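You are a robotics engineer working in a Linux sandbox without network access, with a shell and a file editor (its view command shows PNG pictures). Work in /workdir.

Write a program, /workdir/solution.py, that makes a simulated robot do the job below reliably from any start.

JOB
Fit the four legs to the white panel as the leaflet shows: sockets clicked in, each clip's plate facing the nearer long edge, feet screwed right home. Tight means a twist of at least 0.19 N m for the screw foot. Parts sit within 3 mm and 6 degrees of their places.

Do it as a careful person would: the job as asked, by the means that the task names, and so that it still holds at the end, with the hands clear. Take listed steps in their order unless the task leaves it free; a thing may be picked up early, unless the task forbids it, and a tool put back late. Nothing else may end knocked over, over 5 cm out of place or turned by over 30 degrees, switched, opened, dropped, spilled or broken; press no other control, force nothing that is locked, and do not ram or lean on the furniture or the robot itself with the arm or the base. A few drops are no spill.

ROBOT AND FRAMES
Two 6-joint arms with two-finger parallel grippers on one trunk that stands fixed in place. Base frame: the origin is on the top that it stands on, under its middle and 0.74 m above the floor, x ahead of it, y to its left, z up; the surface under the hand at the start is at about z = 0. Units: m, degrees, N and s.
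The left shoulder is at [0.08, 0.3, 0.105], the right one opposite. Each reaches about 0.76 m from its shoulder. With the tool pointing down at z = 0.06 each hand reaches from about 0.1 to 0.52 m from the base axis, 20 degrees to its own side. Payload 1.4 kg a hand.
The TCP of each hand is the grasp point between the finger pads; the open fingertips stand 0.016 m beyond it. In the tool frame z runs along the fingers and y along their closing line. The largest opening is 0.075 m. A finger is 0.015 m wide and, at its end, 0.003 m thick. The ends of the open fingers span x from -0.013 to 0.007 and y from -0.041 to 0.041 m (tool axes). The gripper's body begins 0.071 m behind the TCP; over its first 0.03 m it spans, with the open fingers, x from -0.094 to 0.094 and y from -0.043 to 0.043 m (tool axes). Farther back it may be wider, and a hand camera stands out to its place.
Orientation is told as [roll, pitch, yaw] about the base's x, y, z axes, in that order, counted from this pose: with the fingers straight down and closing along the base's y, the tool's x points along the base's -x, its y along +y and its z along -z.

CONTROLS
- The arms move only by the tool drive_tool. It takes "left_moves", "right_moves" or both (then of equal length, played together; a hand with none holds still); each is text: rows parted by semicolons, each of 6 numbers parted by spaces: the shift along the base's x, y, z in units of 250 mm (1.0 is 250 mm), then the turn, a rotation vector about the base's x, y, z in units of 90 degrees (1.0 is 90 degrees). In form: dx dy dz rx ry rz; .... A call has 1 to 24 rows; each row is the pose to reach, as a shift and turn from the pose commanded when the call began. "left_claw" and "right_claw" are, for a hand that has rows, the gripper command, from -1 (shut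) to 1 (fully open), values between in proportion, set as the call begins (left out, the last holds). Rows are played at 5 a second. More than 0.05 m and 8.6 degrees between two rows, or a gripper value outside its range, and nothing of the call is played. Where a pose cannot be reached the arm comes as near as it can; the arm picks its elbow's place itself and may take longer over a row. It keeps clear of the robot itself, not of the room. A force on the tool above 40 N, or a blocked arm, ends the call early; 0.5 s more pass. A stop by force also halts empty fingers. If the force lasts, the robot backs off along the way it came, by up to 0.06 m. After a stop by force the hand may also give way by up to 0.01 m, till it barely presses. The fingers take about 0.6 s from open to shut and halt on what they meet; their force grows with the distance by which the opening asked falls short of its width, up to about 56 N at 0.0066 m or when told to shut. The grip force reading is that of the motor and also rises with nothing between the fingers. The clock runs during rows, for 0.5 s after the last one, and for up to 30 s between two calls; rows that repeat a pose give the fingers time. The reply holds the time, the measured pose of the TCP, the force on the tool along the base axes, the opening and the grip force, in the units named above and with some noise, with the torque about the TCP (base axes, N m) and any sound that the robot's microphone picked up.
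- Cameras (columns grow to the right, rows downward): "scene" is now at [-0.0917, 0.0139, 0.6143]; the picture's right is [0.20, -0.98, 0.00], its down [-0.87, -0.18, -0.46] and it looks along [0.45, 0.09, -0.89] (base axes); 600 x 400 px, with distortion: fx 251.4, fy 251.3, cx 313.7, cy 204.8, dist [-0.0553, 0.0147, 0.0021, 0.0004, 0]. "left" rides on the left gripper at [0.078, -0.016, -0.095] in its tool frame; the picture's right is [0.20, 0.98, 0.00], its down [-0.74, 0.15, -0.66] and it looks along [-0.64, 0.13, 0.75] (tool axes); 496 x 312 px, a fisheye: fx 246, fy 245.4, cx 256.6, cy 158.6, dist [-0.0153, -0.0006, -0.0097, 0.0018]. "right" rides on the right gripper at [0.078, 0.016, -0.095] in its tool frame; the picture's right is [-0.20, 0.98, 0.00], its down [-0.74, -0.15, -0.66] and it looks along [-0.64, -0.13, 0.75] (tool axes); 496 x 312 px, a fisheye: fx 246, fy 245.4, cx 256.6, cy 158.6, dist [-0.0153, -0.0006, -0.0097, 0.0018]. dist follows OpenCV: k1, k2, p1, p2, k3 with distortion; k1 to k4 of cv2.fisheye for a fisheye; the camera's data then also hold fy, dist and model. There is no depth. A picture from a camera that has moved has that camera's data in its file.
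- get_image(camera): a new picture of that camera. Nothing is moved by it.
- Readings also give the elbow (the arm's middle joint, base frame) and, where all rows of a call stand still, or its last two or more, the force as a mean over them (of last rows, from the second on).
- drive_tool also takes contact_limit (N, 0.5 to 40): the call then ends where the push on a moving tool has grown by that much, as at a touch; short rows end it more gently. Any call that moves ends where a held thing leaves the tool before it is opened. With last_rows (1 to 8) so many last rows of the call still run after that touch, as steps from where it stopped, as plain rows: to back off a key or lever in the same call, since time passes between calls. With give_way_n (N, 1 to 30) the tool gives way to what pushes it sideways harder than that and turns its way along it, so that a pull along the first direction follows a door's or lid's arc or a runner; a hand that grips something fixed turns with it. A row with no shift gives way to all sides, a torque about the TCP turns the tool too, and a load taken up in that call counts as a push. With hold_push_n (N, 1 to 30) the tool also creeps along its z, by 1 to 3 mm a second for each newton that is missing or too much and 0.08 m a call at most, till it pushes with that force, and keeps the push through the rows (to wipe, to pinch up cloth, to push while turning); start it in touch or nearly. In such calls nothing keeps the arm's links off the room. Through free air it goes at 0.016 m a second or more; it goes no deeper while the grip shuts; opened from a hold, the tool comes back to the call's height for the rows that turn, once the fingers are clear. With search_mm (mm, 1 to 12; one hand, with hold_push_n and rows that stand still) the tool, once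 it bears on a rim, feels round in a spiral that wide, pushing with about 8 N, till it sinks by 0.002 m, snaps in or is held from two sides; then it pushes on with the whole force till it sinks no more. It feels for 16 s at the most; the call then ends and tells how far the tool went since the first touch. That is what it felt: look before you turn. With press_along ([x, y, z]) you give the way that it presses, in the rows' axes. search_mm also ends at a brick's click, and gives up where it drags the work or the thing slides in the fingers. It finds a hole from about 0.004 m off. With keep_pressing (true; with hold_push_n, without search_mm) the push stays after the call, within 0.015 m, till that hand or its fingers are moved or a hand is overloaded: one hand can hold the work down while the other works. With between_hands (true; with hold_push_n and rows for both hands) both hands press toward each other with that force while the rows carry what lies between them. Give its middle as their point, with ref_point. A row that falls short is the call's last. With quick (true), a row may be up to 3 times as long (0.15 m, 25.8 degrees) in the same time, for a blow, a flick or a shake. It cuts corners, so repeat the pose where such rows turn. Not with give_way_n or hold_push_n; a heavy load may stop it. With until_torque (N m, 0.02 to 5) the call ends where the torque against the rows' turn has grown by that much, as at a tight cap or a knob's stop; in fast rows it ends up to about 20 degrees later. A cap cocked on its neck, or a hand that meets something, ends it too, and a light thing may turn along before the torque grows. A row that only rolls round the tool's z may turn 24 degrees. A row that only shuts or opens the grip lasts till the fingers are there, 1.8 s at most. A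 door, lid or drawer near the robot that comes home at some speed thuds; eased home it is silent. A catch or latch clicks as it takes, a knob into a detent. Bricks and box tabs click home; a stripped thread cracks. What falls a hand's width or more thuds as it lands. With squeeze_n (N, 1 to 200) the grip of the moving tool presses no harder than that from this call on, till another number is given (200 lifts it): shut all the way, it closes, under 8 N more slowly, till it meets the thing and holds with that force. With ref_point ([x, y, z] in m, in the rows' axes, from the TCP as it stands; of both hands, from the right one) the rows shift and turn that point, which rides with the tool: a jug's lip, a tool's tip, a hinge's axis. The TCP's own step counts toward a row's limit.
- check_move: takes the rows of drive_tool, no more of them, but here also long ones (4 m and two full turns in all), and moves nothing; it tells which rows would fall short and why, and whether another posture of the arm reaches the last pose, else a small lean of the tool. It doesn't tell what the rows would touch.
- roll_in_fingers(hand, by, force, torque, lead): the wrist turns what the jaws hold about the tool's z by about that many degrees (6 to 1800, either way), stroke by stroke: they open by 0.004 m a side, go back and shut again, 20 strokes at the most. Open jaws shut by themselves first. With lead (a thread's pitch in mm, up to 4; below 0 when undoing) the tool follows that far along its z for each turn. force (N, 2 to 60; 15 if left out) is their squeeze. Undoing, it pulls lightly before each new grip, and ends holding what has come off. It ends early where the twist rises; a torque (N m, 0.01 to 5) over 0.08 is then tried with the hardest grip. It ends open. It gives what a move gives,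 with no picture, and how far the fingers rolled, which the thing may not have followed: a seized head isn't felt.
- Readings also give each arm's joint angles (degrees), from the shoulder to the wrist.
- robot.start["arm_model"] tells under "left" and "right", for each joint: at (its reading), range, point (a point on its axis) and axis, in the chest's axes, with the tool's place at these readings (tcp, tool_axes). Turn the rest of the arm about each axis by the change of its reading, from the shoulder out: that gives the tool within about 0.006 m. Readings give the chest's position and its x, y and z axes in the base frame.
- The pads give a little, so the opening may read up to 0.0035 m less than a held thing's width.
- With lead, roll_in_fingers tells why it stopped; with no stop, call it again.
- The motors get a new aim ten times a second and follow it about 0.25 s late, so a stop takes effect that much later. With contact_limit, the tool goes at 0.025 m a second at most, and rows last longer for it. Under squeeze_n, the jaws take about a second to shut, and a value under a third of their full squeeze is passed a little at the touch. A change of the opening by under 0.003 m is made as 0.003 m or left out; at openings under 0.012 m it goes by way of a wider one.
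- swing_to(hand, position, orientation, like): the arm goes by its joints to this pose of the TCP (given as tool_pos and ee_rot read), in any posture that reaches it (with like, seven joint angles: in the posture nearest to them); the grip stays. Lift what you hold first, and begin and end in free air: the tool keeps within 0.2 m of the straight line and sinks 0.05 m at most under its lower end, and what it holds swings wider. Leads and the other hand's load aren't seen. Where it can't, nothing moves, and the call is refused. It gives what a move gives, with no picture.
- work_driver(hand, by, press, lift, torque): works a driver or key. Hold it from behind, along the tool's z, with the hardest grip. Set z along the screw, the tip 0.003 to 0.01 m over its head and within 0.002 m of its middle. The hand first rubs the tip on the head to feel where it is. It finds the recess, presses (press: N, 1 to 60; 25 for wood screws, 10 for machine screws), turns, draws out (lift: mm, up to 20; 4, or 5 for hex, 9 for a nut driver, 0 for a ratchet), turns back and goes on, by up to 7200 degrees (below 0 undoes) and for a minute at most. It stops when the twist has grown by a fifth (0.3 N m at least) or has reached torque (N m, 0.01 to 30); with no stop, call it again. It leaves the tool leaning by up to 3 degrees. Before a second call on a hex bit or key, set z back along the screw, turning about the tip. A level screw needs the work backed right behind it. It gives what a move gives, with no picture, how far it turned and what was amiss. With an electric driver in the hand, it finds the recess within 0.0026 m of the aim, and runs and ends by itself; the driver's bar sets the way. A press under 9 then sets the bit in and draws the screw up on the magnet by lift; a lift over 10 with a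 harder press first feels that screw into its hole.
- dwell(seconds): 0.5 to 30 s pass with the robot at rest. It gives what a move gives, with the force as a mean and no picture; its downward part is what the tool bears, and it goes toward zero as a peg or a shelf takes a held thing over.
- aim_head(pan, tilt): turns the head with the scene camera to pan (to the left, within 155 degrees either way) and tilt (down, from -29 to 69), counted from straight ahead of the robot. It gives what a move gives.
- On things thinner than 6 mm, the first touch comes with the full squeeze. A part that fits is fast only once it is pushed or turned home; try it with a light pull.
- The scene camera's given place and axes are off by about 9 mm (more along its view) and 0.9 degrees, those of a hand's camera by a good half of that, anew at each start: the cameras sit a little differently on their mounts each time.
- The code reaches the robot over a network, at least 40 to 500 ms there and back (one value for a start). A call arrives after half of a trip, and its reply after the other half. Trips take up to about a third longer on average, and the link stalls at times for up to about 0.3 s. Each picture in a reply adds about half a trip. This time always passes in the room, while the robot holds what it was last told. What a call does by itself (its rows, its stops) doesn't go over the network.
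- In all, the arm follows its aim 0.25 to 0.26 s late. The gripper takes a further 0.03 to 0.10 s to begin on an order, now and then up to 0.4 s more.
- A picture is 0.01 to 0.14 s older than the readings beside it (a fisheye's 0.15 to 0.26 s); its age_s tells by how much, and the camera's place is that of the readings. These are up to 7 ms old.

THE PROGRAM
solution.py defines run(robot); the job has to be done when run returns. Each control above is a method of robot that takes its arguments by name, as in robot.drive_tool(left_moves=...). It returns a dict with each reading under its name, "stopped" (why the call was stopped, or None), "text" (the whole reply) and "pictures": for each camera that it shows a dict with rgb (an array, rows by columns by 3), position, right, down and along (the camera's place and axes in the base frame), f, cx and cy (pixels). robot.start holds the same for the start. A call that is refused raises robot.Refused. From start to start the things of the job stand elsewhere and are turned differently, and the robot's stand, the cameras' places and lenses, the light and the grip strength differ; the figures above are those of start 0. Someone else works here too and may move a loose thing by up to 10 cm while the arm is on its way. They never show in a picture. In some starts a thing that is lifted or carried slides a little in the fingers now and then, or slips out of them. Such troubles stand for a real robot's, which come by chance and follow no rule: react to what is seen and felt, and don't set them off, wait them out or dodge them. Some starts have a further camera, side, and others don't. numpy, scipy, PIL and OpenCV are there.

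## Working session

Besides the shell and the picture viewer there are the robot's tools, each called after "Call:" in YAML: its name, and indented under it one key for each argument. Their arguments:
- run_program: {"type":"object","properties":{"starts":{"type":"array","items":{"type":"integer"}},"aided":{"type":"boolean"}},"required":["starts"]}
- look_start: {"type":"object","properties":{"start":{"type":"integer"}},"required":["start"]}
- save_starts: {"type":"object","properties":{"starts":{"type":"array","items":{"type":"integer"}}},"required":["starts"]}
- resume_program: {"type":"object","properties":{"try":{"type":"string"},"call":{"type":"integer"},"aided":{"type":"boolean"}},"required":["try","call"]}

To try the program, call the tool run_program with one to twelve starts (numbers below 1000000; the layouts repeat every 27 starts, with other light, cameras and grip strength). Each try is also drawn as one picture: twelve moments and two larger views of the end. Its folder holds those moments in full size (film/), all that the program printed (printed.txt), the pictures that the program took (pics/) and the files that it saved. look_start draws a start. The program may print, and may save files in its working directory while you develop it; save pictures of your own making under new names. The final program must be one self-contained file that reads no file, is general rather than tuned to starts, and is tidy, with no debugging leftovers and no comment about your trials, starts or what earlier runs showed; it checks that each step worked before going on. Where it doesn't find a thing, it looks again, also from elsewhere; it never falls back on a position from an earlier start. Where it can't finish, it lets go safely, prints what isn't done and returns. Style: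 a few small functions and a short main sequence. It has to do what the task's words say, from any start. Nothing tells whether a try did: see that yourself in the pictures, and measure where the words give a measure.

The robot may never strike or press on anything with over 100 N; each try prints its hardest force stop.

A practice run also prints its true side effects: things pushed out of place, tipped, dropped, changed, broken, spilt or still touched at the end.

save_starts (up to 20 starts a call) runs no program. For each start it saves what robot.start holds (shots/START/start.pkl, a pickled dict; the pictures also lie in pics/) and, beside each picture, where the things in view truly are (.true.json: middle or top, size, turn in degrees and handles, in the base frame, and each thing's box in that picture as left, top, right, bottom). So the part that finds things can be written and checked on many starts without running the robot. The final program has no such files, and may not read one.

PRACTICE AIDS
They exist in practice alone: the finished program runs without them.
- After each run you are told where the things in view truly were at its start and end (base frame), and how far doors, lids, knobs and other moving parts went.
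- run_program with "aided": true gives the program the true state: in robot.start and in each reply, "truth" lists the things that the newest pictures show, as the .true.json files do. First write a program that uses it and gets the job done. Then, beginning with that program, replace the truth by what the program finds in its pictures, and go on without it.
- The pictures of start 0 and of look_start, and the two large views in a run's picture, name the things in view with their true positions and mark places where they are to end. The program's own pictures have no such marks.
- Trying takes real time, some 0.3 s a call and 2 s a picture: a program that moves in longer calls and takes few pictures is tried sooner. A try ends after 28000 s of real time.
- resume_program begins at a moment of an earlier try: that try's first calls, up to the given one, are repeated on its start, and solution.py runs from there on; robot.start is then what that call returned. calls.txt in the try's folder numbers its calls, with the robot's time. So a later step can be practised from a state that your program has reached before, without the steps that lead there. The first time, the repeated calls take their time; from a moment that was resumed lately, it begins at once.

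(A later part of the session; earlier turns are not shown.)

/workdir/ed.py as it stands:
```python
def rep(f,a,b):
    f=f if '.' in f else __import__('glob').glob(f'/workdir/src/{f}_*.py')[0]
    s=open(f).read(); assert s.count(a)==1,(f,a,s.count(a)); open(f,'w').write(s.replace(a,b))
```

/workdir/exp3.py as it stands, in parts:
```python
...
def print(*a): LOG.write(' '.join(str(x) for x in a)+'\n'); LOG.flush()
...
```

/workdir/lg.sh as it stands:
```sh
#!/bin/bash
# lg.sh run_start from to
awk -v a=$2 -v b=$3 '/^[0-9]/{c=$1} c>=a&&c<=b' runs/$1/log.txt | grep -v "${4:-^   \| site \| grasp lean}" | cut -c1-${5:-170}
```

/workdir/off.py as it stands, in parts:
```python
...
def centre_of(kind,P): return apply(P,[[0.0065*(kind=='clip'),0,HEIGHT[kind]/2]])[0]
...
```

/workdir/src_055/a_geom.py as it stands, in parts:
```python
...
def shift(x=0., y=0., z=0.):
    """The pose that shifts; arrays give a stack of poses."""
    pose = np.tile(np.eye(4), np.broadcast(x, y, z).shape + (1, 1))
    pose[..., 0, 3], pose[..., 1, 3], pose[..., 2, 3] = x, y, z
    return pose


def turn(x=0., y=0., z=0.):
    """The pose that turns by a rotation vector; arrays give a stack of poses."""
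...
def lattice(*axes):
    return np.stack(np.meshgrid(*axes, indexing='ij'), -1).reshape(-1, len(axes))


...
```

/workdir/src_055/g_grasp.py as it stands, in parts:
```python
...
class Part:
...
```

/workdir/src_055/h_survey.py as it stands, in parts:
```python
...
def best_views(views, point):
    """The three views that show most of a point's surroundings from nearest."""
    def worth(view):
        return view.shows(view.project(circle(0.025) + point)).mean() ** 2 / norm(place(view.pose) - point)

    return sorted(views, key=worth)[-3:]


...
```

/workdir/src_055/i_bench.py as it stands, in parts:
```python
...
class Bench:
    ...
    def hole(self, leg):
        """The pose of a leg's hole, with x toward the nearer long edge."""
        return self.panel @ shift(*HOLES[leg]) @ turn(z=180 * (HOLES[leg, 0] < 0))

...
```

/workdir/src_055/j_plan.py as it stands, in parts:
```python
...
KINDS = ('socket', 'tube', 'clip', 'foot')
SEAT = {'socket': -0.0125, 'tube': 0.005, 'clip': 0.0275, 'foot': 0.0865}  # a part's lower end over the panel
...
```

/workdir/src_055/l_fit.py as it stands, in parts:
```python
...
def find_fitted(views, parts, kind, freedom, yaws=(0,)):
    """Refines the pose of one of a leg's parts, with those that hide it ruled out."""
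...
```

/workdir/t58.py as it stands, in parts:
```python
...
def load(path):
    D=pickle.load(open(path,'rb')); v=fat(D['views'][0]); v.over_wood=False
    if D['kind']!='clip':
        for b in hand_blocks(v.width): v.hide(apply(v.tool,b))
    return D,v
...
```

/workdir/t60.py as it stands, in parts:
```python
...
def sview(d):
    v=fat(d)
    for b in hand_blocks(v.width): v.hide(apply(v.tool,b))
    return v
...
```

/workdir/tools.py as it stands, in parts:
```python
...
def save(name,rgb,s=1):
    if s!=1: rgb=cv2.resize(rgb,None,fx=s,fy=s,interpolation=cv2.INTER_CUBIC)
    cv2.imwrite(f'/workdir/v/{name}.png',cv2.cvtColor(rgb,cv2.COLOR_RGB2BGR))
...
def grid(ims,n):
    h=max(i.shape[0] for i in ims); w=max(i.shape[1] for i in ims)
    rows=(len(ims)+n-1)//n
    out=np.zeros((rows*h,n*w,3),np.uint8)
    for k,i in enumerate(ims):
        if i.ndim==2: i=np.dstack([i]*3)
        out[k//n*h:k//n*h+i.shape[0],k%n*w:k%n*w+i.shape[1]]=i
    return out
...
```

```bash
cd /workdir; ls runs/055_start353/ | head -80 | tr '\n' ' '; ls runs/055_start353/film | tr '\n' ' '; cat src/d_room.py; cat t67.py | head -30
```

```text
cal.pkl calls.txt film film.png log.txt pics printed.txt shot_176_pick.pkl shot_190_load.pkl shot_193_load.pkl shot_217_fitted3.pkl shot_228_pick.pkl shot_239_load.pkl shot_242_load.pkl shot_264_fitted1.pkl shot_275_pick.pkl shot_292_load.pkl shot_295_load.pkl shot_319_fitted2.pkl shot_331_pick.pkl shot_347_load.pkl shot_350_load.pkl shot_389_fitted0.pkl shot_400_pick.pkl shot_413_load.pkl shot_416_load.pkl shot_440_fitted1.pkl shot_451_pick.pkl shot_463_load.pkl shot_467_load.pkl shot_493_fitted2.pkl shot_504_pick.pkl shot_518_load.pkl shot_521_load.pkl shot_547_fitted3.pkl shot_558_pick.pkl shot_571_load.pkl shot_574_load.pkl shot_598_fitted0.pkl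 shot_610_pick.pkl shot_624_load.pkl shot_627_load.pkl shot_671_pick.pkl shot_683_load.pkl shot_687_load.pkl shot_731_pick.pkl shot_744_load.pkl shot_747_load.pkl shot_773_pick.pkl shot_785_load.pkl shot_788_load.pkl shot_835_pick.pkl shot_847_load.pkl shot_850_load.pkl shot_869_lost.pkl shot_971_pick.pkl solution.py state_1059.pkl state_1155.pkl state_1248.pkl state_1344.pkl state_165.pkl state_218.pkl state_265.pkl state_320.pkl state_390.pkl state_441.pkl state_494.pkl state_548.pkl state_599.pkl state_661.pkl state_721.pkl state_824.pkl state_960.pkl survey_1058.pkl survey_1154.pkl survey_1247.pkl survey_1343.pkl survey_164.pkl survey_959.pkl 00_0s.png 01_53s.png 02_90s.png 03_146s.png 04_246s.png 05_339s.png 06_518s.png 07_673s.png 08_835s.png 09_1031s.png 10_1204s.png 11_1424s.png # ---------------------------------------------------------------- keeping clear of things

def block(x, y, top, half_x=0., half_y=0., radius=0., yaw=0.):
    """An obstacle: an upright box with rounded corners that stands on the table."""
    return [x, y, top, half_x, half_y, radius, np.radians(yaw)]


def gaps(points, blocks):
    """The distance from each point to the nearest obstacle; below 0 inside."""
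    x, y, z = np.moveaxis(np.asarray(points, np.float32), -1, 0)
    nearest = z
    for x0, y0, top, half_x, half_y, radius, yaw in np.array(blocks, np.float32):
        a = abs((x - x0) * np.cos(yaw) + (y - y0) * np.sin(yaw)) - half_x
        b = abs((y - y0) * np.cos(yaw) - (x - x0) * np.sin(yaw)) - half_y
        aside, above = np.sqrt(a.clip(0) ** 2 + b.clip(0) ** 2) - radius, z - top
        nearest = np.minimum(nearest, np.sqrt(aside.clip(0) ** 2 + above.clip(0) ** 2)
                             + np.maximum(aside, above).clip(None, 0))
    return nearest


def balls(start, end, radius, count):
    return np.c_[np.linspace(start, end, count), np.full(count, radius)]


def finger_balls(width):
    """The fingers as balls (x, y, z, radius) in the tool's frame."""
    rows = []
    for side in (-1, 1):
        for z, back, thick in FINGER[:5]:
            y, count = side * (width + thick) / 2, 2 + int((0.007 - back) / 0.02)
            rows.append(balls([0.007 - thick / 2, y, z], [back + thick / 2, y, z], thick / 2, count))
    return np.vstack(rows)


def body_balls(side):
    """The rest of the hand, with its camera."""
    camera = [0.08, -0.016 * np.sign(SHOULDERS[side][1]), -0.1]
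    return np.vstack([balls([x, -0.032, -0.084], [x, 0.032, -0.084], 0.014, 4) for x in (-0.005, -0.03, -0.058, -0.083)]
                     + [balls([-0.044, 0, -0.11], [-0.044, 0, -0.2], 0.036, 4),
                        balls([0.01, 0, -0.107], camera, 0.01, 4), balls(camera, camera, 0.022, 1)])


ARM_BALLS = {1: balls([0, 0, -0.1], [0, 0, 0], 0.05, 2), 2: balls([0, 0, -0.2], [0, 0, 0], 0.04, 5),
             3: balls([0, 0, 0], [-0.06, 0, 0], 0.038, 3)}  # by link
STANDS = [block(0, 0, 0.7, radius=0.045)] + [block(x, y, top, *size) for x, y, _ in SHOULDERS.values()
                                             for top, size in ((0.14, (0.015, 0.01, 0.035)), (0.02, (0.036, 0.1)))]
RACK_TOP = 0.026
RACKS = block(0.3, 0.1, RACK_TOP + 0.001, 1, 1)  # they look like the table, so they are taken to be everywhere


def ball_gaps(poses, shape, blocks):
    return (gaps(apply(poses, shape[:, :3]), blocks) - shape[:, 3]).min(-1)


def self_gap(arm, joints, width):
    """How far the hand stays from where the robot would stop it, to keep it off its own body."""
    links, (x, y, _) = link_poses(arm.side, joints), SHOULDERS[arm.side]
    finger = np.array([[0, 0.002, 0.004, 0.061], [-0.009, 0.006, -0.058, 0.077], [-0.074, 0.006, -0.063, 0.078]])
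    finger[:, 1] += width / 2
    hand = np.vstack([finger, finger * [1, -1, 1, 1], [0.087, -0.018 * arm.sign, -0.112, 0.069],
                      [-0.045, 0, -0.188, 0.089], [-0.031, 0, -0.067, 0.103]])
    points = apply(links[-1], hand[:, :3])
    upper_arm = np.moveaxis(apply(links[1], [[0, 0, -0.264], [-0.036, 0, 0]])[..., None, :], -3, 0)
    stand, pole = np.array([[[x, y - 0.072, 0.035], [x, y + 0.072, 0.035]], [[0.02, 0, 0], [-0.17, 0, 0.5]]])
    nearest = np.inf
    for (start, end), slack in (upper_arm, 0), (stand, 0.006), (pole, 0):
        part = (((points - start) * (end - start)).sum(-1) / norm(end - start) ** 2).clip(0, 1)
        nearest = np.minimum(nearest, norm(points - start - part[..., None] * (end - start)) + slack)
    wrist_out = place(inv(links[0]) @ links[3])[..., 0] - 0.01  # over the shoulder's axis the arm would spin round
    return np.minimum((nearest - hand[:, 3]).min(-1), wrist_out)


def clearance(arm, joints, blocks, width=OPEN, load=None):
    """How far the arm, and the balls of its load, stay from the obstacles."""
    links = arm.links(joints)
    fingers = np.vstack([finger_balls(width)] + ([] if load is None else [load]))
    return np.min([self_gap(arm, joints, width), ball_gaps(links[-1], fingers, blocks + STANDS),
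                   ball_gaps(links[-1], body_balls(arm.side), blocks + STANDS + [RACKS])]
                  + [ball_gaps(links[k], link, blocks + STANDS[:1]) for k, link in ARM_BALLS.items()], 0)


def plan_way(arm, goal, blocks, load=None):
    """Joint angles that lead to the goal through free air. From both ends, random ways grow toward postures with the
    hand raised and drawn in, until two of them can be joined."""
    ends, random = np.array([arm.joints, goal]), np.random.default_rng(0)
    room, tips = clearance(arm, ends, blocks, arm.width, load), place(tool_at(arm.side, ends))

    def free(starts, stops):
        steps = np.linspace(starts, stops, 17)
        wanted = (room - 0.002 + 0.2 * norm(place(tool_at(arm.side, steps))[..., None, :] - tips)).min(-1)
        return (clearance(arm, steps, blocks, arm.width, load) >= wanted.clip(None, 0.025)).all(0)

    def grown(ways):
        ways = ways[random.integers(len(ways), size=200)]
        last = ways[:, -1]
        drawn_in = random.normal(last * [1, 0, 0, 0, 0, 1] + [0, -38, 115, 50, 0, 0], [30, 18, 25, 35, 22, 60])
        stops = last + (np.clip(drawn_in, *(JOINT_RANGE + [[4], [-4]])) - last) * random.random((200, 1)) ** 2
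        longer, good = np.concatenate([ways, stops[:, None]], 1), free(last, stops)
        return longer[np.resize(good.nonzero()[0], 200)] if good.any() else np.concatenate([ways, last[:, None]], 1)

    out, back = ends[:, None, None]
    for depth in range(8):
        ways = np.concatenate([out, back[:, ::-1]], 1)
        ways = ways[np.argsort((abs(np.diff(ways, axis=1)) @ [2, 2, 2, 1, 1, 0.5]).sum(1))]
        for group in np.array_split(ways, len(ways) // 25 + 1):
            joined = free(group[:, depth], group[:, depth + 1])
            if joined.any():
                return group[joined.argmax(), 1:]
        out, back = grown(out), grown(back)
    raise Failed('no free way for the %s arm' % arm.side)


from t60 import *
import glob, sys
from multiprocessing import Pool
def bench_of(f):
    D=pickle.load(open(f,'rb')); b=Bench(R0); m=[a.mount for a in b.arms]; restore(b,D)
    if 'given_mount' not in D['arms'][0]:
        for a,M in zip(b.arms,m): a.mount=M
    return b
def trial(args):
    f,kind,seed=args; b=bench_of(f); rng=np.random.default_rng(seed)
    keep=[p for p in b.loose if p.kind==kind]; keep=keep[seed%len(keep)]
    for k in KINDS[:KINDS.index(kind)+1]:
        for leg in range(4):
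            if k!=kind or leg!=seed//4%4: b.legs[leg][k]=Part(k,seat_of(b,k,leg))
        b.loose=[p for p in b.loose if p.kind!=k]
    for _ in range(100):
        c=keep.middle+circle(rng.uniform(.05,.1),count=360)[rng.integers(360)]; c[2]={'foot':.019,'tube':.016}[kind]
        p=Part(kind,shift(*c)@turn(*circle(TIPPED[kind],count=360)[rng.integers(360)])@shift(z=-HEIGHT[kind]/2))
        if gaps(p.balls()[:,:3]*[1,1,0]+[0,0,.015],b.blocks(b.arms[0])[:len(b.fixed)]+[e for q in b.parts() for e in q.blocks()]+STANDS).min()>0.0149 and gaps(c*[1,1,0]+[0,0,.04],STANDS)>0.025: break
    b.loose.append(p); log=[]; S.DEBUG=lambda *a,**k: log.append(a)
    try: m=next_move(b,kind); return log[0][5],m[4] is None,c
    except Failed: return np.inf,False,c
if __name__=='__main__':
    fs=[sorted(glob.glob(d+'/state_*.pkl'),key=lambda p:int(p.split('_')[-1][:-4]))[0] for d in sorted(glob.glob('runs/038_start*')) if '296' not in d]
    for kind in sys.argv[1:]:
        R=Pool(2).map(trial,[(f,kind,9*s+i) for i,f in enumerate(fs) for s in range(7)])
        r=np.array([x[0] for x in R]); print(kind,'n',len(r),'inf',np.isinf(r).sum(),'direct',sum(x[1] for x in R),np.percentile(r[np.isfinite(r)],[25,50,75,90]).round(1) if np.isfinite(r).any() else '')
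        print([x[2][:2].round(2).tolist() for x in R if x[0]==np.inf][:20])
```

```bash
cd /workdir; cat > t96.py <<'E'
from t60 import *
import sys
D=pickle.load(open('runs/055_start353/shot_971_pick.pkl','rb')); V=[sview(d) for d in D['views']]
ims=[V[0].lens['rgb'],V[2].lens['rgb']]
E=pickle.load(open('runs/055_start353/survey_1058.pkl','rb')); W=[sview(d) for d in E['views']]
for v in best_views(W,centre_of('clip',D['pose']))[1:]: ims.append(v.lens['rgb'])
tools.save('a',tools.grid(ims,2),1.4)
E
python t96.py
```

```text
(no output)
```

View /workdir/v/a.png

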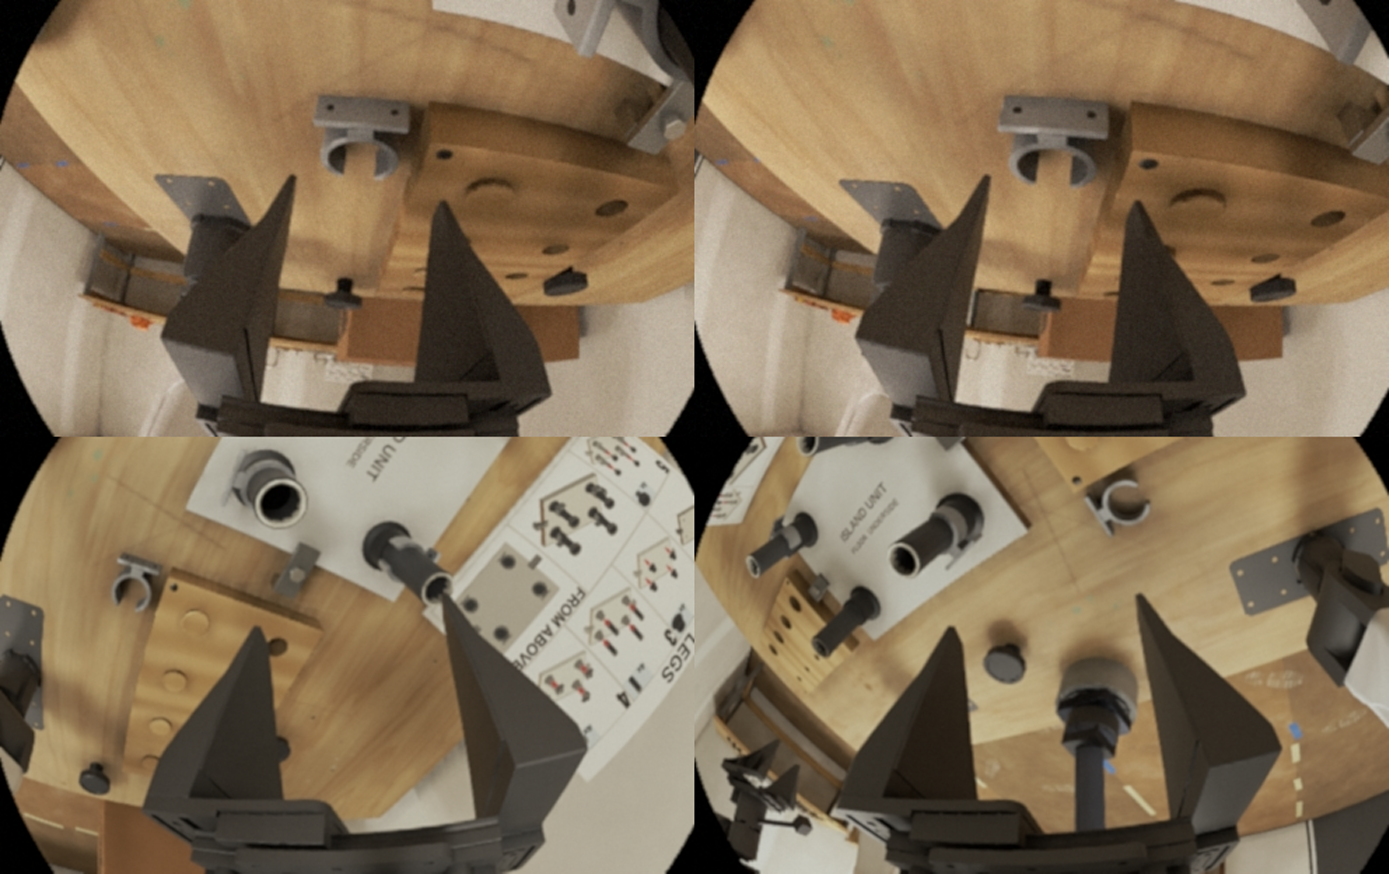

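```bash
cd /workdir; ./lg.sh 055_start351 300 660 'hop|push|way|  fits| site |^   ' 170 | head -70; echo; ./lg.sh 055_start377 60 620 'hop|push|way|  fits| look | load|grasp lean|shut|carry|under|mouth|seated|fitted|^   ' 170 | head -50
```

```text
305   fitted 0.7618 [0.4 0.2 0.2] [ 0.5  0.7 -0. ] [0.415 0.251 0.026] tilt 1 | ok off [10  1  0] tilt 1 yaw 89
306 CHECKPOINT
306 move socket leg 0 risk 6.083 left [0.3029 0.331  0.0211] direct
307   grasp lean 15 risk 6.083 [ 27.   9. 120.  57.  20. -29.]
310   look 0.4621 [0.302 0.331 0.02 ] tilt 31 | ok off [10  2  0] tilt 29 yaw -53
310   grasp lean 20 risk 6.502 [ 25.   7. 121.  56.  18. -30.]
313   look 0.4775 [0.303 0.332 0.02 ] tilt 31 | ok off [10  3  0] tilt 29 yaw -53
313   grasp lean 20 risk 6.653 [ 25.   7. 121.  55.  18. -30.]
316   look 0.4507 [0.303 0.332 0.02 ] tilt 31 | ok off [10  3  0] tilt 29 yaw -53
316   grasp lean 20 risk 6.524 [ 25.   7. 121.  56.  18. -30.]
320   met 0.2813 0.3521 0.02121 [-1.7 -0.1  8.4]
320 FAILED the fingers met something at a socket
414 site foot 0.9549 {'foot': 0.95, 'socket': 0.43} [ 0.368 -0.445  0.025] tilt 2 | ok off [-1 -4  6] tilt 0 yaw -101
414 site clip 0.9272 {'clip': 0.93, 'socket': 0.4, 'foot': 0.36} [ 0.261 -0.242  0.036] tilt 1 yaw 179.1 | ok off [2 2 1] tilt 0 yaw -180
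414 site clip 0.925 {'clip': 0.92, 'foot': 0.39} [ 0.265 -0.169  0.036] tilt 1 yaw -171.0 | ok off [3 2 1] tilt 0 yaw -170
414 site tube 0.9133 {'tube': 0.91} [0.133 0.192 0.047] tilt 0 | ok off [ 8  3 -1] tilt 0 yaw -131
414 site clip 0.9069 {'clip': 0.91, 'socket': 0.32} [ 0.263 -0.093  0.035] tilt 1 yaw 179.0 | ok off [4 2 0] tilt 0 yaw -180
414 site foot 0.8911 {'foot': 0.89, 'socket': 0.42} [ 0.438 -0.282  0.021] tilt 1 | ok off [ 3 -2  2] tilt 0 yaw 100
414 site clip 0.8898 {'clip': 0.89, 'socket': 0.37, 'foot': 0.35} [ 0.289 -0.332  0.04 ] tilt 7 yaw 82.5 | ok off [2 1 2] tilt 9 yaw 84
414 site foot 0.8782 {'foot': 0.88, 'socket': 0.46} [ 0.214 -0.013  0.022] tilt 1 | ok off [5 3 3] tilt 0 yaw 143
414 site tube 0.8495 {'tube': 0.85} [0.203 0.702 0.048] tilt 1 | ok off [14  6  0] tilt 0 yaw 146
414 site tube 0.8042 {'tube': 0.8, 'foot': 0.37} [0.497 0.548 0.045] tilt 1 | ok off [15  4 -3] tilt 0 yaw 68
414 site foot 0.747 {'foot': 0.75, 'socket': 0.4} [ 0.415 -0.086  0.02 ] tilt 7 | ok off [ 6 -1  0] tilt 8 yaw 80
414 site tube 0.6855 {'tube': 0.69} [0.408 0.684 0.046] tilt 2 | ok off [15  7 -2] tilt 0 yaw 156
414 site socket 0.4202 {'socket': 0.42, 'foot': 0.41} [0.304 0.332 0.022] tilt 27 | ok off [11  3  2] tilt 29 yaw -53
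414 survey
   foot [ 0.368 -0.445  0.025] tilt 2 | ok off [-1 -4  6] tilt 0 yaw -101
   clip [ 0.261 -0.242  0.036] tilt 1 yaw 179.1 | ok off [2 2 1] tilt 0 yaw -180
   clip [ 0.265 -0.169  0.036] tilt 1 yaw -171.0 | ok off [3 2 1] tilt 0 yaw -170
   tube [0.133 0.192 0.047] tilt 0 | ok off [ 8  3 -1] tilt 0 yaw -131
   clip [ 0.263 -0.093  0.035] tilt 1 yaw 179.0 | ok off [4 2 0] tilt 0 yaw -180
   foot [ 0.438 -0.282  0.021] tilt 1 | ok off [ 3 -2  2] tilt 0 yaw 100
   clip [ 0.289 -0.332  0.04 ] tilt 7 yaw 82.5 | ok off [2 1 2] tilt 9 yaw 84
   foot [ 0.214 -0.013  0.022] tilt 1 | ok off [5 3 3] tilt 0 yaw 143
   tube [0.203 0.702 0.048] tilt 1 | ok off [14  6  0] tilt 0 yaw 146
   tube [0.497 0.548 0.045] tilt 1 | ok off [15  4 -3] tilt 0 yaw 68
   foot [ 0.415 -0.086  0.02 ] tilt 7 | ok off [ 6 -1  0] tilt 8 yaw 80
   tube [0.408 0.684 0.046] tilt 2 | ok off [15  7 -2] tilt 0 yaw 156
   socket [0.304 0.332 0.022] tilt 27 | ok off [11  3  2] tilt 29 yaw -53
415 CHECKPOINT
415 move socket leg 0 risk 9.745 left [0.3039 0.3323 0.022 ] direct
417   grasp lean 15 risk 9.745 [ 26.   7. 120.  56.  28.   9.]
420   look 0.6705 [0.303 0.332 0.021] tilt 29 | ok off [10  3  0] tilt 29 yaw -53
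420   grasp lean 15 risk 10.87 [ 26.  10. 119.  57.  29.  10.]
423   look 0.648 [0.303 0.332 0.02 ] tilt 30 | ok off [10  3  0] tilt 29 yaw -53
423   grasp lean 15 risk 10.83 [ 26.  10. 119.  57.  29.  10.]
426   look 0.6454 [0.303 0.332 0.02 ] tilt 29 | ok off [10  3  0] tilt 29 yaw -53
426   grasp lean 15 risk 10.82 [ 26.  10. 118.  58.  29.  10.]
429   met 0.2934 0.3664 0.02565 [-0.7  4.2  8.8]
429 FAILED the fingers met something at a socket
513 site clip 0.9262 {'clip': 0.93, 'foot': 0.36, 'socket': 0.34} [ 0.264 -0.169  0.035] tilt 1 yaw -171.2 | ok off [2 2 0] tilt 0 yaw -170
513 site clip 0.9237 {'clip': 0.92, 'foot': 0.36, 'socket': 0.34} [ 0.261 -0.243  0.036] tilt 0 yaw 179.2 | ok off [2 2 1] tilt 0 yaw -180
513 site tube 0.9095 {'tube': 0.91} [0.132 0.193 0.046] tilt 0 | ok off [ 7  4 -2] tilt 0 yaw -131
513 site clip 0.9082 {'clip': 0.91, 'foot': 0.38, 'socket': 0.37} [ 0.264 -0.093  0.034] tilt 1 yaw 179.2 | ok off [ 5  2 -1] tilt 0 yaw -180
513 site foot 0.8784 {'foot': 0.88, 'socket': 0.42} [ 0.369 -0.443  0.024] tilt 1 | ok off [ 0 -2  6] tilt 0 yaw -101
513 site clip 0.8701 {'clip': 0.87, 'foot': 0.37, 'socket': 0.34} [ 0.288 -0.333  0.04 ] tilt 9 yaw 82.2 | ok off [2 0 2] tilt 9 yaw 84
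513 site foot 0.8532 {'foot': 0.85, 'socket': 0.41} [ 0.437 -0.282  0.022] tilt 2 | ok off [ 2 -2  3] tilt 0 yaw 100
513 site tube 0.8462 {'tube': 0.85} [0.202 0.702 0.047] tilt 1 | ok off [13  6 -1] tilt 0 yaw 146
513 site foot 0.8422 {'foot': 0.84, 'socket': 0.47} [ 0.214 -0.012  0.024] tilt 0 | ok off [5 4 5] tilt 0 yaw 143
513 site tube 0.8283 {'tube': 0.83, 'foot': 0.36} [0.496 0.547 0.047] tilt 1 | ok off [14  2 -1] tilt 0 yaw 68
513 site tube 0.7425 {'tube': 0.74} [0.408 0.682 0.046] tilt 1 | ok off [15  5 -2] tilt 0 yaw 156
513 site foot 0.663 {'foot': 0.66, 'socket': 0.48} [ 0.417 -0.086  0.017] tilt 2 | ok off [ 8 -1 -3] tilt 8 yaw 80
513 site socket 0.4389 {'socket': 0.44, 'foot': 0.38} [0.303 0.332 0.021] tilt 29 | ok off [10  3  1] tilt 29 yaw -53
513 survey
   clip [ 0.264 -0.169  0.035] tilt 1 yaw -171.2 | ok off [2 2 0] tilt 0 yaw -170
   clip [ 0.261 -0.243  0.036] tilt 0 yaw 179.2 | ok off [2 2 1] tilt 0 yaw -180
   tube [0.132 0.193 0.046] tilt 0 | ok off [ 7  4 -2] tilt 0 yaw -131
   clip [ 0.264 -0.093  0.034] tilt 1 yaw 179.2 | ok off [ 5  2 -1] tilt 0 yaw -180
   foot [ 0.369 -0.443  0.024] tilt 1 | ok off [ 0 -2  6] tilt 0 yaw -101
   clip [ 0.288 -0.333  0.04 ] tilt 9 yaw 82.2 | ok off [2 0 2] tilt 9 yaw 84

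69 cal 0.2811 2399 [0.3277 0.1429 0.018 ] -1.373 [[-0.8  0.2 -0.7  0.6  0.2  0.2  0.9 -0.  -0.3  0.   1.2  1.   0.4  0.1 -0.2 -0.1 -0.2 -0.9  0.2  0. ]
 [-0.9  0.5  0.1  2.6  0.2 -1.1 -0.8 -1.9 -1.1  0.2  0.2  0.8 -0.1  0.4  0.2  0.6  0.2 -0.8 -1.5 -0.1]] [0.7058 0.213  1.0985 0.0107 1.0719 0.2153 0.8909 0.3045]
161 leaflet 1.598 14 [0.6056 0.2233 0.    ]
161 site foot 0.9041 {'foot': 0.9, 'socket': 0.39} [ 0.348 -0.437  0.026] tilt 1 | ok off [-20 -11   7] tilt 0 yaw -122
161 site foot 0.8477 {'foot': 0.85, 'socket': 0.47} [0.116 0.083 0.019] tilt 1 | ok off [-9 -2  0] tilt 0 yaw 126
161 site clip 0.7905 {'clip': 0.79} [ 0.245 -0.343  0.041] tilt 8 yaw -46.1 | ok off [-19  -8   3] tilt 8 yaw -45
161 site clip 0.7843 {'clip': 0.78} [ 0.303 -0.175  0.036] tilt 1 yaw -140.5 | ok off [-15  -8   1] tilt 0 yaw -139
161 site clip 0.763 {'clip': 0.76} [ 0.246 -0.101  0.035] tilt 1 yaw 178.4 | ok off [-13  -6   0] tilt 0 yaw -180
161 site tube 0.7619 {'tube': 0.76} [0.094 0.501 0.046] tilt 0 | ok off [ 2  0 -2] tilt 0 yaw 54
161 site clip 0.7609 {'clip': 0.76, 'foot': 0.34} [ 0.242 -0.252  0.037] tilt 1 yaw 178.1 | ok off [-17  -6   2] tilt 0 yaw -180
161 site tube 0.7493 {'tube': 0.75} [0.089 0.595 0.047] tilt 0 | ok off [ 3  0 -1] tilt 0 yaw -95
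161 site socket 0.715 {'socket': 0.72, 'foot': 0.62} [0.268 0.541 0.034] tilt 1 | ok off [ 3 -4  0] tilt 0 yaw -90
161 site socket 0.7098 {'socket': 0.71, 'foot': 0.61} [0.268 0.616 0.033] tilt 2 | ok off [ 3 -4 -1] tilt 0 yaw -90
161 site foot 0.6956 {'foot': 0.7, 'socket': 0.38} [ 0.398 -0.289  0.023] tilt 6 | ok off [-16 -12   3] tilt 6 yaw 90
161 site tube 0.6904 {'tube': 0.69, 'foot': 0.42} [0.465 0.618 0.045] tilt 1 | ok off [ 5 -6 -3] tilt 0 yaw 11
161 site socket 0.6518 {'socket': 0.65, 'foot': 0.62} [0.166 0.47  0.019] tilt 1 | ok off [-1 -3 -1] tilt 0 yaw -155
161 site foot 0.5823 {'foot': 0.58, 'socket': 0.39} [ 0.283 -0.026  0.028] tilt 37 | ok off [-5 -8  9] tilt 0 yaw 79
161 site tube 0.5103 {'tube': 0.51} [0.505 0.627 0.016] tilt 71 | ok off [ 45   3 -32] tilt 0 yaw 11
161 site socket 0.492 {'socket': 0.49, 'foot': 0.49} [0.236 0.323 0.02 ] tilt 31 | ok off [-2 -5  0] tilt 29 yaw 84
161 survey
   foot [ 0.348 -0.437  0.026] tilt 1 | ok off [-20 -11   7] tilt 0 yaw -122
   foot [0.116 0.083 0.019] tilt 1 | ok off [-9 -2  0] tilt 0 yaw 126
   clip [ 0.245 -0.343  0.041] tilt 8 yaw -46.1 | ok off [-19  -8   3] tilt 8 yaw -45
   clip [ 0.303 -0.175  0.036] tilt 1 yaw -140.5 | ok off [-15  -8   1] tilt 0 yaw -139
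   clip [ 0.246 -0.101  0.035] tilt 1 yaw 178.4 | ok off [-13  -6   0] tilt 0 yaw -180
   tube [0.094 0.501 0.046] tilt 0 | ok off [ 2  0 -2] tilt 0 yaw 54
   clip [ 0.242 -0.252  0.037] tilt 1 yaw 178.1 | ok off [-17  -6   2] tilt 0 yaw -180
   tube [0.089 0.595 0.047] tilt 0 | ok off [ 3  0 -1] tilt 0 yaw -95
   socket [0.268 0.541 0.034] tilt 1 | ok off [ 3 -4  0] tilt 0 yaw -90
   socket [0.268 0.616 0.033] tilt 2 | ok off [ 3 -4 -1] tilt 0 yaw -90
   foot [ 0.398 -0.289  0.023] tilt 6 | ok off [-16 -12   3] tilt 6 yaw 90
   tube [0.465 0.618 0.045] tilt 1 | ok off [ 5 -6 -3] tilt 0 yaw 11
   socket [0.166 0.47  0.019] tilt 1 | ok off [-1 -3 -1] tilt 0 yaw -155
   foot [ 0.283 -0.026  0.028] tilt 37 | ok off [-5 -8  9] tilt 0 yaw 79
   tube [0.505 0.627 0.016] tilt 71 | ok off [ 45   3 -32] tilt 0 yaw 11
   socket [0.236 0.323 0.02 ] tilt 31 | ok off [-2 -5  0] tilt 29 yaw 84
162 CHECKPOINT
162 move socket leg 3 risk 1.517 left [0.2677 0.5405 0.0336] direct
164   grasp lean 10 risk 1.517 [ 50.  13. 106.  51.  -2.  -2.]
167   look 0.8394 [0.267 0.54  0.034] tilt 1 | ok off [ 2 -5  0] tilt 0 yaw -90
167   grasp lean 10 risk 1.534 [ 50.  13. 106.  51.  -1.  -2.]
170   look 0.8341 [0.267 0.54  0.034] tilt 1 | ok off [ 2 -5  0] tilt 0 yaw -90
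170   grasp lean 10 risk 1.572 [ 50.  12. 106.  51.  -1.  -2.]
173   look 0.8299 [0.266 0.541 0.034] tilt 1 | ok off [ 1 -4  0] tilt 0 yaw -90
173   grasp lean 10 risk 1.548 [ 50.  12. 106.  51.  -1.  -1.]
178   shut [-0.2 -0.1  0.3] [-0.5 -0.4 -0.9] 38.5
183   fits 0.6107 0.6134
183   load [-0.8  0.3  0.1] [ 0.1 -0.2 -0. ] 38.5 [0.266 0.541 0.08 ] tilt 0 | ok off [ 2 -4  0] tilt 0 yaw -90
183   carry risk 1.759 [-13. -13. 123.  60.  -2. -11.]
186   fits 0.6488 0.6513
```

```bash
cd /workdir; cat t60.py | head -30; cat ed.py; cat xs.py; cat x26.py; cat mk.sh; cat src/a_geom.py
```

```text
from off import *
S.DEBUG=lambda *a,**k:None
def sview(d):
    v=fat(d)
    for b in hand_blocks(v.width): v.hide(apply(v.tool,b))
    return v
if __name__=='__main__':
    ims=[]
    D=pickle.load(open('runs/038_start235/shot_258_lost.pkl','rb')); v=sview(D['views'][0])
    P,s=find_part([v],'socket',centre_of('socket',D['pose'])); print(s)
    im,f=crop(v,centre_of('socket',P),85,2); im=gam(im,0.7); px=v.project(apply(P,outline_in(v,'socket',P)[0]))
    for q,ok in zip(f(px),v.shows(px)): cv2.circle(im,tuple(np.int32(q.round())),1*int(ok),(255,0,0),-1)
    ims.append(im)
    D=pickle.load(open('runs/038_start296/survey_700.pkl','rb')); V=[sview(d) for d in D['views']]
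    print([(t['name'],t['centre'],t['tilt']) for t in D['truth'] if 'tube' in t['name']])
    c=np.array([0.092,0.501,0.048])
    for v in best_views(V,c): ims.append(gam(crop(v,c,85,2)[0],0.7)); print(find_part([v],'tube',c,0.012)[1])
    print(find_part(best_views(V,c),'tube',c,0.012)[1])
    wood, black, grey, white = sum(colours(view, 0.035) for view in V)
    share=cv2.GaussianBlur(black / (black + 2 * wood + white + 0.5), (0, 0), 2)
    i=np.unravel_index(norm(MAP-c[:2]).argmin(),share.shape); print(share[i[0]-4:i[0]+5:2,i[1]-4:i[1]+5:2].round(2))
    ims.append(np.uint8(share*255)); 
    print(peaks(share,0.3,TABLE))
    tools.save('a',tools.grid(ims,3),1.2)
def rep(f,a,b):
    f=f if '.' in f else __import__('glob').glob(f'/workdir/src/{f}_*.py')[0]
    s=open(f).read(); assert s.count(a)==1,(f,a,s.count(a)); open(f,'w').write(s.replace(a,b))

def resumed(robot, run, state, anchor=True):
    import os
    here = os.getcwd().split('_start')[-1].split('_')[0]
    spy = Spy(robot); spy.start = dict(spy.start, pictures=pickle.load(open('/workdir/shots/0/start.pkl', 'rb'))['pictures'])
    bench = restore(Bench(spy), pickle.load(open('/workdir/runs/%s_start%s/state_%d.pkl' % (run, here, state), 'rb')))
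    if int(run) <= 38:
        import glob
        D = pickle.load(open(sorted(glob.glob('/workdir/runs/%s_start%s/survey_*.pkl' % (run, here)))[0], 'rb'))
        for arm in bench.arms:
            V = [d for d in D['views'] if (d['on_tool'][1, 3] < 0) == (arm.side == 'left')]
            Rs = [(given_pose(d['lens']) @ inv(d['on_tool']))[:3, :3] for d in V]
            x = np.linalg.lstsq(np.vstack([np.c_[R, np.eye(3)] for R in Rs]), np.concatenate([R @ place(d['on_tool']) for R, d in zip(Rs, V)]), rcond=None)[0]
            M = V[0]['on_tool'].copy(); M[:3, 3] = x[:3]
            arm.mount = M @ arm.mount; arm.base = shift(*x[3:]) @ arm.base
    for arm in bench.arms:
        r = arm.read(SPY[0].start)
        if anchor and abs(arm.joints - arm.aim).max() > 2:
            arm.anchor()
    return bench
def guarded(f):
    def run(robot):
        import traceback
        try: f(robot)
        except Exception as e: DEBUG('CRASH', traceback.format_exc()[-900:]); print('CRASH', repr(e))
    return run
@guarded
def run(robot):
    import os
    here = int(os.getcwd().split('_start')[-1].split('_')[0])
    bench = resumed(robot, '048', {344: 1277, 347: 1150, 348: 1446, 349: 1475}[here])
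    leg = [leg for leg, parts in enumerate(bench.legs) if 'foot' in parts and leg not in bench.finished][0]
    try:
        screw_home(bench, leg)
    except Failed as e:
        DEBUG('FAILED', e)
#!/bin/bash
cd /workdir; cat src/[a-y]_*.py src/z_debug.py "$@" > solution.py; python -c "import solution"
"""Fits four legs (socket, tube, plinth clip and screw foot) to the white panel."""
import contextlib
import copy

import cv2
import numpy as np
from scipy import ndimage
from scipy.optimize import linear_sum_assignment
from scipy.spatial.transform import Rotation


class Failed(Exception):
    """A step that could not be done."""


# ---------------------------------------------------------------- poses (4 x 4, metres and degrees)

def shift(x=0., y=0., z=0.):
    """The pose that shifts; arrays give a stack of poses."""
    pose = np.tile(np.eye(4), np.broadcast(x, y, z).shape + (1, 1))
    pose[..., 0, 3], pose[..., 1, 3], pose[..., 2, 3] = x, y, z
    return pose


def turn(x=0., y=0., z=0.):
    """The pose that turns by a rotation vector; arrays give a stack of poses."""
    vector = np.stack(np.broadcast_arrays(x, y, z), -1)
    pose = np.tile(np.eye(4), vector.shape[:-1] + (1, 1))
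    matrices = Rotation.from_rotvec(vector.reshape(-1, 3), degrees=True).as_matrix()
    pose[..., :3, :3] = matrices.reshape(vector.shape[:-1] + (3, 3))
    return pose


def place(pose):
    return pose[..., :3, 3]


def apply(pose, points):
    return np.asarray(points) @ pose[..., :3, :3].swapaxes(-1, -2) + pose[..., None, :3, 3]


def turn_between(a, b):
    """The rotation vector, in the base's axes, that leads from pose a to pose b."""
    return Rotation.from_matrix(b[..., :3, :3] @ a[..., :3, :3].swapaxes(-1, -2)).as_rotvec(degrees=True)


def yaw_of(pose):
    return np.degrees(np.arctan2(pose[..., 1, 0], pose[..., 0, 0]))


def norm(vectors):
    return np.linalg.norm(vectors, axis=-1)


def circle(radius, z=0., count=24, start=0, end=360):
    angles = np.radians(np.linspace(start, end, count, endpoint=False))
    return np.stack(np.broadcast_arrays(radius * np.cos(angles), radius * np.sin(angles), z), -1)


def lattice(*axes):
    return np.stack(np.meshgrid(*axes, indexing='ij'), -1).reshape(-1, len(axes))


def solve(residuals, x, rounds=4):
    """Gauss-Newton that discounts outliers. Unknowns and residuals are in units of their expected size."""
    for _ in range(rounds):
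        r = residuals(x)
        slopes = np.array([(residuals(x + step) - r) / 1e-3 for step in 1e-3 * np.eye(len(x))])
        weighted = slopes / (1 + (r / 2) ** 2)
        x = x - np.linalg.solve(weighted @ slopes.T + np.eye(len(x)), weighted @ r + x)
    return x


inv = np.linalg.inv

# ---------------------------------------------------------------- the arms' geometry

FINGERS_DOWN = turn(y=180)
SHOULDERS = {'left': np.array([0.06, 0.3, 0.105]), 'right': np.array([0.06, -0.3, 0.105])}
JOINT_RANGE = np.array([[-146, -88, 2, -88, -88, -118], [146, 118, 175, 88, 88, 118]])
LINKS = [shift(x=0.02), shift(z=0.264), shift(-0.06, 0, 0.245), shift(z=0.074), shift(), shift(0.044, 0, 0.1663)]


def link_poses(side, joints):
    """The poses at the ends of the six links; the last is the tool's."""
    pose, poses = shift(*SHOULDERS[side]), []
    for angle, axis, link in zip(np.moveaxis(joints, -1, 0), 'zyyyxz', LINKS):
        pose = pose @ turn(**{axis: angle}) @ link
        poses.append(pose)
    return poses


def tool_at(side, joints):
    return link_poses(side, joints)[-1]


def joints_for(side, tool):
    """The joint angles for a pose of the tool, or nan where the arm is too short."""
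    x, y, z = np.moveaxis(place(tool @ inv(LINKS[-1])) - SHOULDERS[side], -1, 0)
    swing = np.degrees(np.arctan2(y, x))
    wrist = (turn(z=-swing) @ tool)[..., :3, :3]
    pitch = np.arctan2(wrist[..., 0, 2], wrist[..., 2, 2]) % (2 * np.pi)
    x, z = np.hypot(x, y) - 0.02 - 0.074 * np.sin(pitch), z - 0.074 * np.cos(pitch)
    upper, lower = 0.264, np.hypot(0.06, 0.245)
    cosine = (x * x + z * z - upper ** 2 - lower ** 2) / (2 * upper * lower)
    bend = np.arccos(np.where(abs(cosine) <= 1, cosine, np.nan))
    shoulder = np.arctan2(x, z) - np.arctan2(lower * np.sin(bend), upper + lower * np.cos(bend))
    elbow = bend + np.arctan2(0.06, 0.245)
    return np.degrees(np.stack([np.radians(swing), shoulder, elbow, pitch - shoulder - elbow,
                                -np.arcsin(wrist[..., 1, 2].clip(-1, 1)),
                                np.arctan2(wrist[..., 1, 0], wrist[..., 1, 1])], -1))


def joint_room(joints):
    """Degrees left to the nearest end of a joint's range."""
    return np.nan_to_num(np.minimum(joints - JOINT_RANGE[0], JOINT_RANGE[1] - joints).min(-1), nan=-99)
```

```bash
cd /workdir; python - <<'E'
from ed import rep
rep('l','''def find_fitted(views, parts, kind, freedom, yaws=(0,)):
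    """Refines the pose of one of a leg's parts, with those that hide it ruled out."""''','''def find_fitted(views, parts, kind, freedom, moves=(np.eye(4),)):
    """Refines the pose of one of a leg's parts from some moves of it, with the parts that hide it ruled out."""''')
rep('l','''parts[kind].pose @ turn(z=yaw), freedom) for yaw in yaws)''','''parts[kind].pose @ move, freedom) for move in moves)''')
rep('l','''find_fitted([view], parts, kind, [0.0015] * 3 + [1, 1, 0])''','''find_fitted([view], parts, kind, [0.0015] * 3 + [1, 1, 0], shift(*lattice(*[[-0.004, 0, 0.004]] * 2).T))''')
rep('m','''[1, 1, 6], range(-24, 13, 6))''','''[1, 1, 6], turn(z=range(-24, 13, 6)))''')
rep('m','''[1, 1, 6], range(-177, 180, 6))''','''[1, 1, 6], turn(z=range(-177, 180, 6)))''')
E
./mk.sh; cat > t97.py <<'E'
from t60 import *
import glob
from multiprocessing import Pool
G=shift(*lattice(*[[-0.004, 0, 0.004]] * 2).T)
def one(f):
    D=pickle.load(open(f,'rb')); v=sview(D['views'][0]); k=D['kind']; hole=D['pose']@shift(z=-SEAT[k])
    def parts(k): return {q:Part(q,hole@shift(z=SEAT[q])) for q in KINDS[:KINDS.index(k)+1]}
    pos=find_fitted([v],parts(k),k,[0.0015]*3+[1,1,0],G)[1]
    nk={'socket':'tube','tube':'foot'}.get(k)
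    neg=find_fitted([v],parts(nk),nk,[0.0015]*3+[1,1,0],G)[1] if nk else np.nan
    return k,pos,neg
R=Pool(2).map(one,sorted(glob.glob('runs/055_*/shot_*fitted*.pkl')))
for k in KINDS:
    r=np.array([x[1:] for x in R if x[0]==k])
    if len(r): print(k,len(r),'pos',np.sort(r[:,0])[:5].round(2),'neg(next)',np.sort(r[:,1])[-5:].round(2))
E
python t97.py
```

```text
socket 48 pos [0.74 0.76 0.76 0.76 0.76] neg(next) [0.15 0.15 0.16 0.18 0.27]
tube 48 pos [0.5  0.56 0.59 0.59 0.6 ] neg(next) [0.26 0.26 0.27 0.28 0.3 ]
foot 43 pos [0.51 0.57 0.57 0.58 0.58] neg(next) [nan nan nan nan nan]
```

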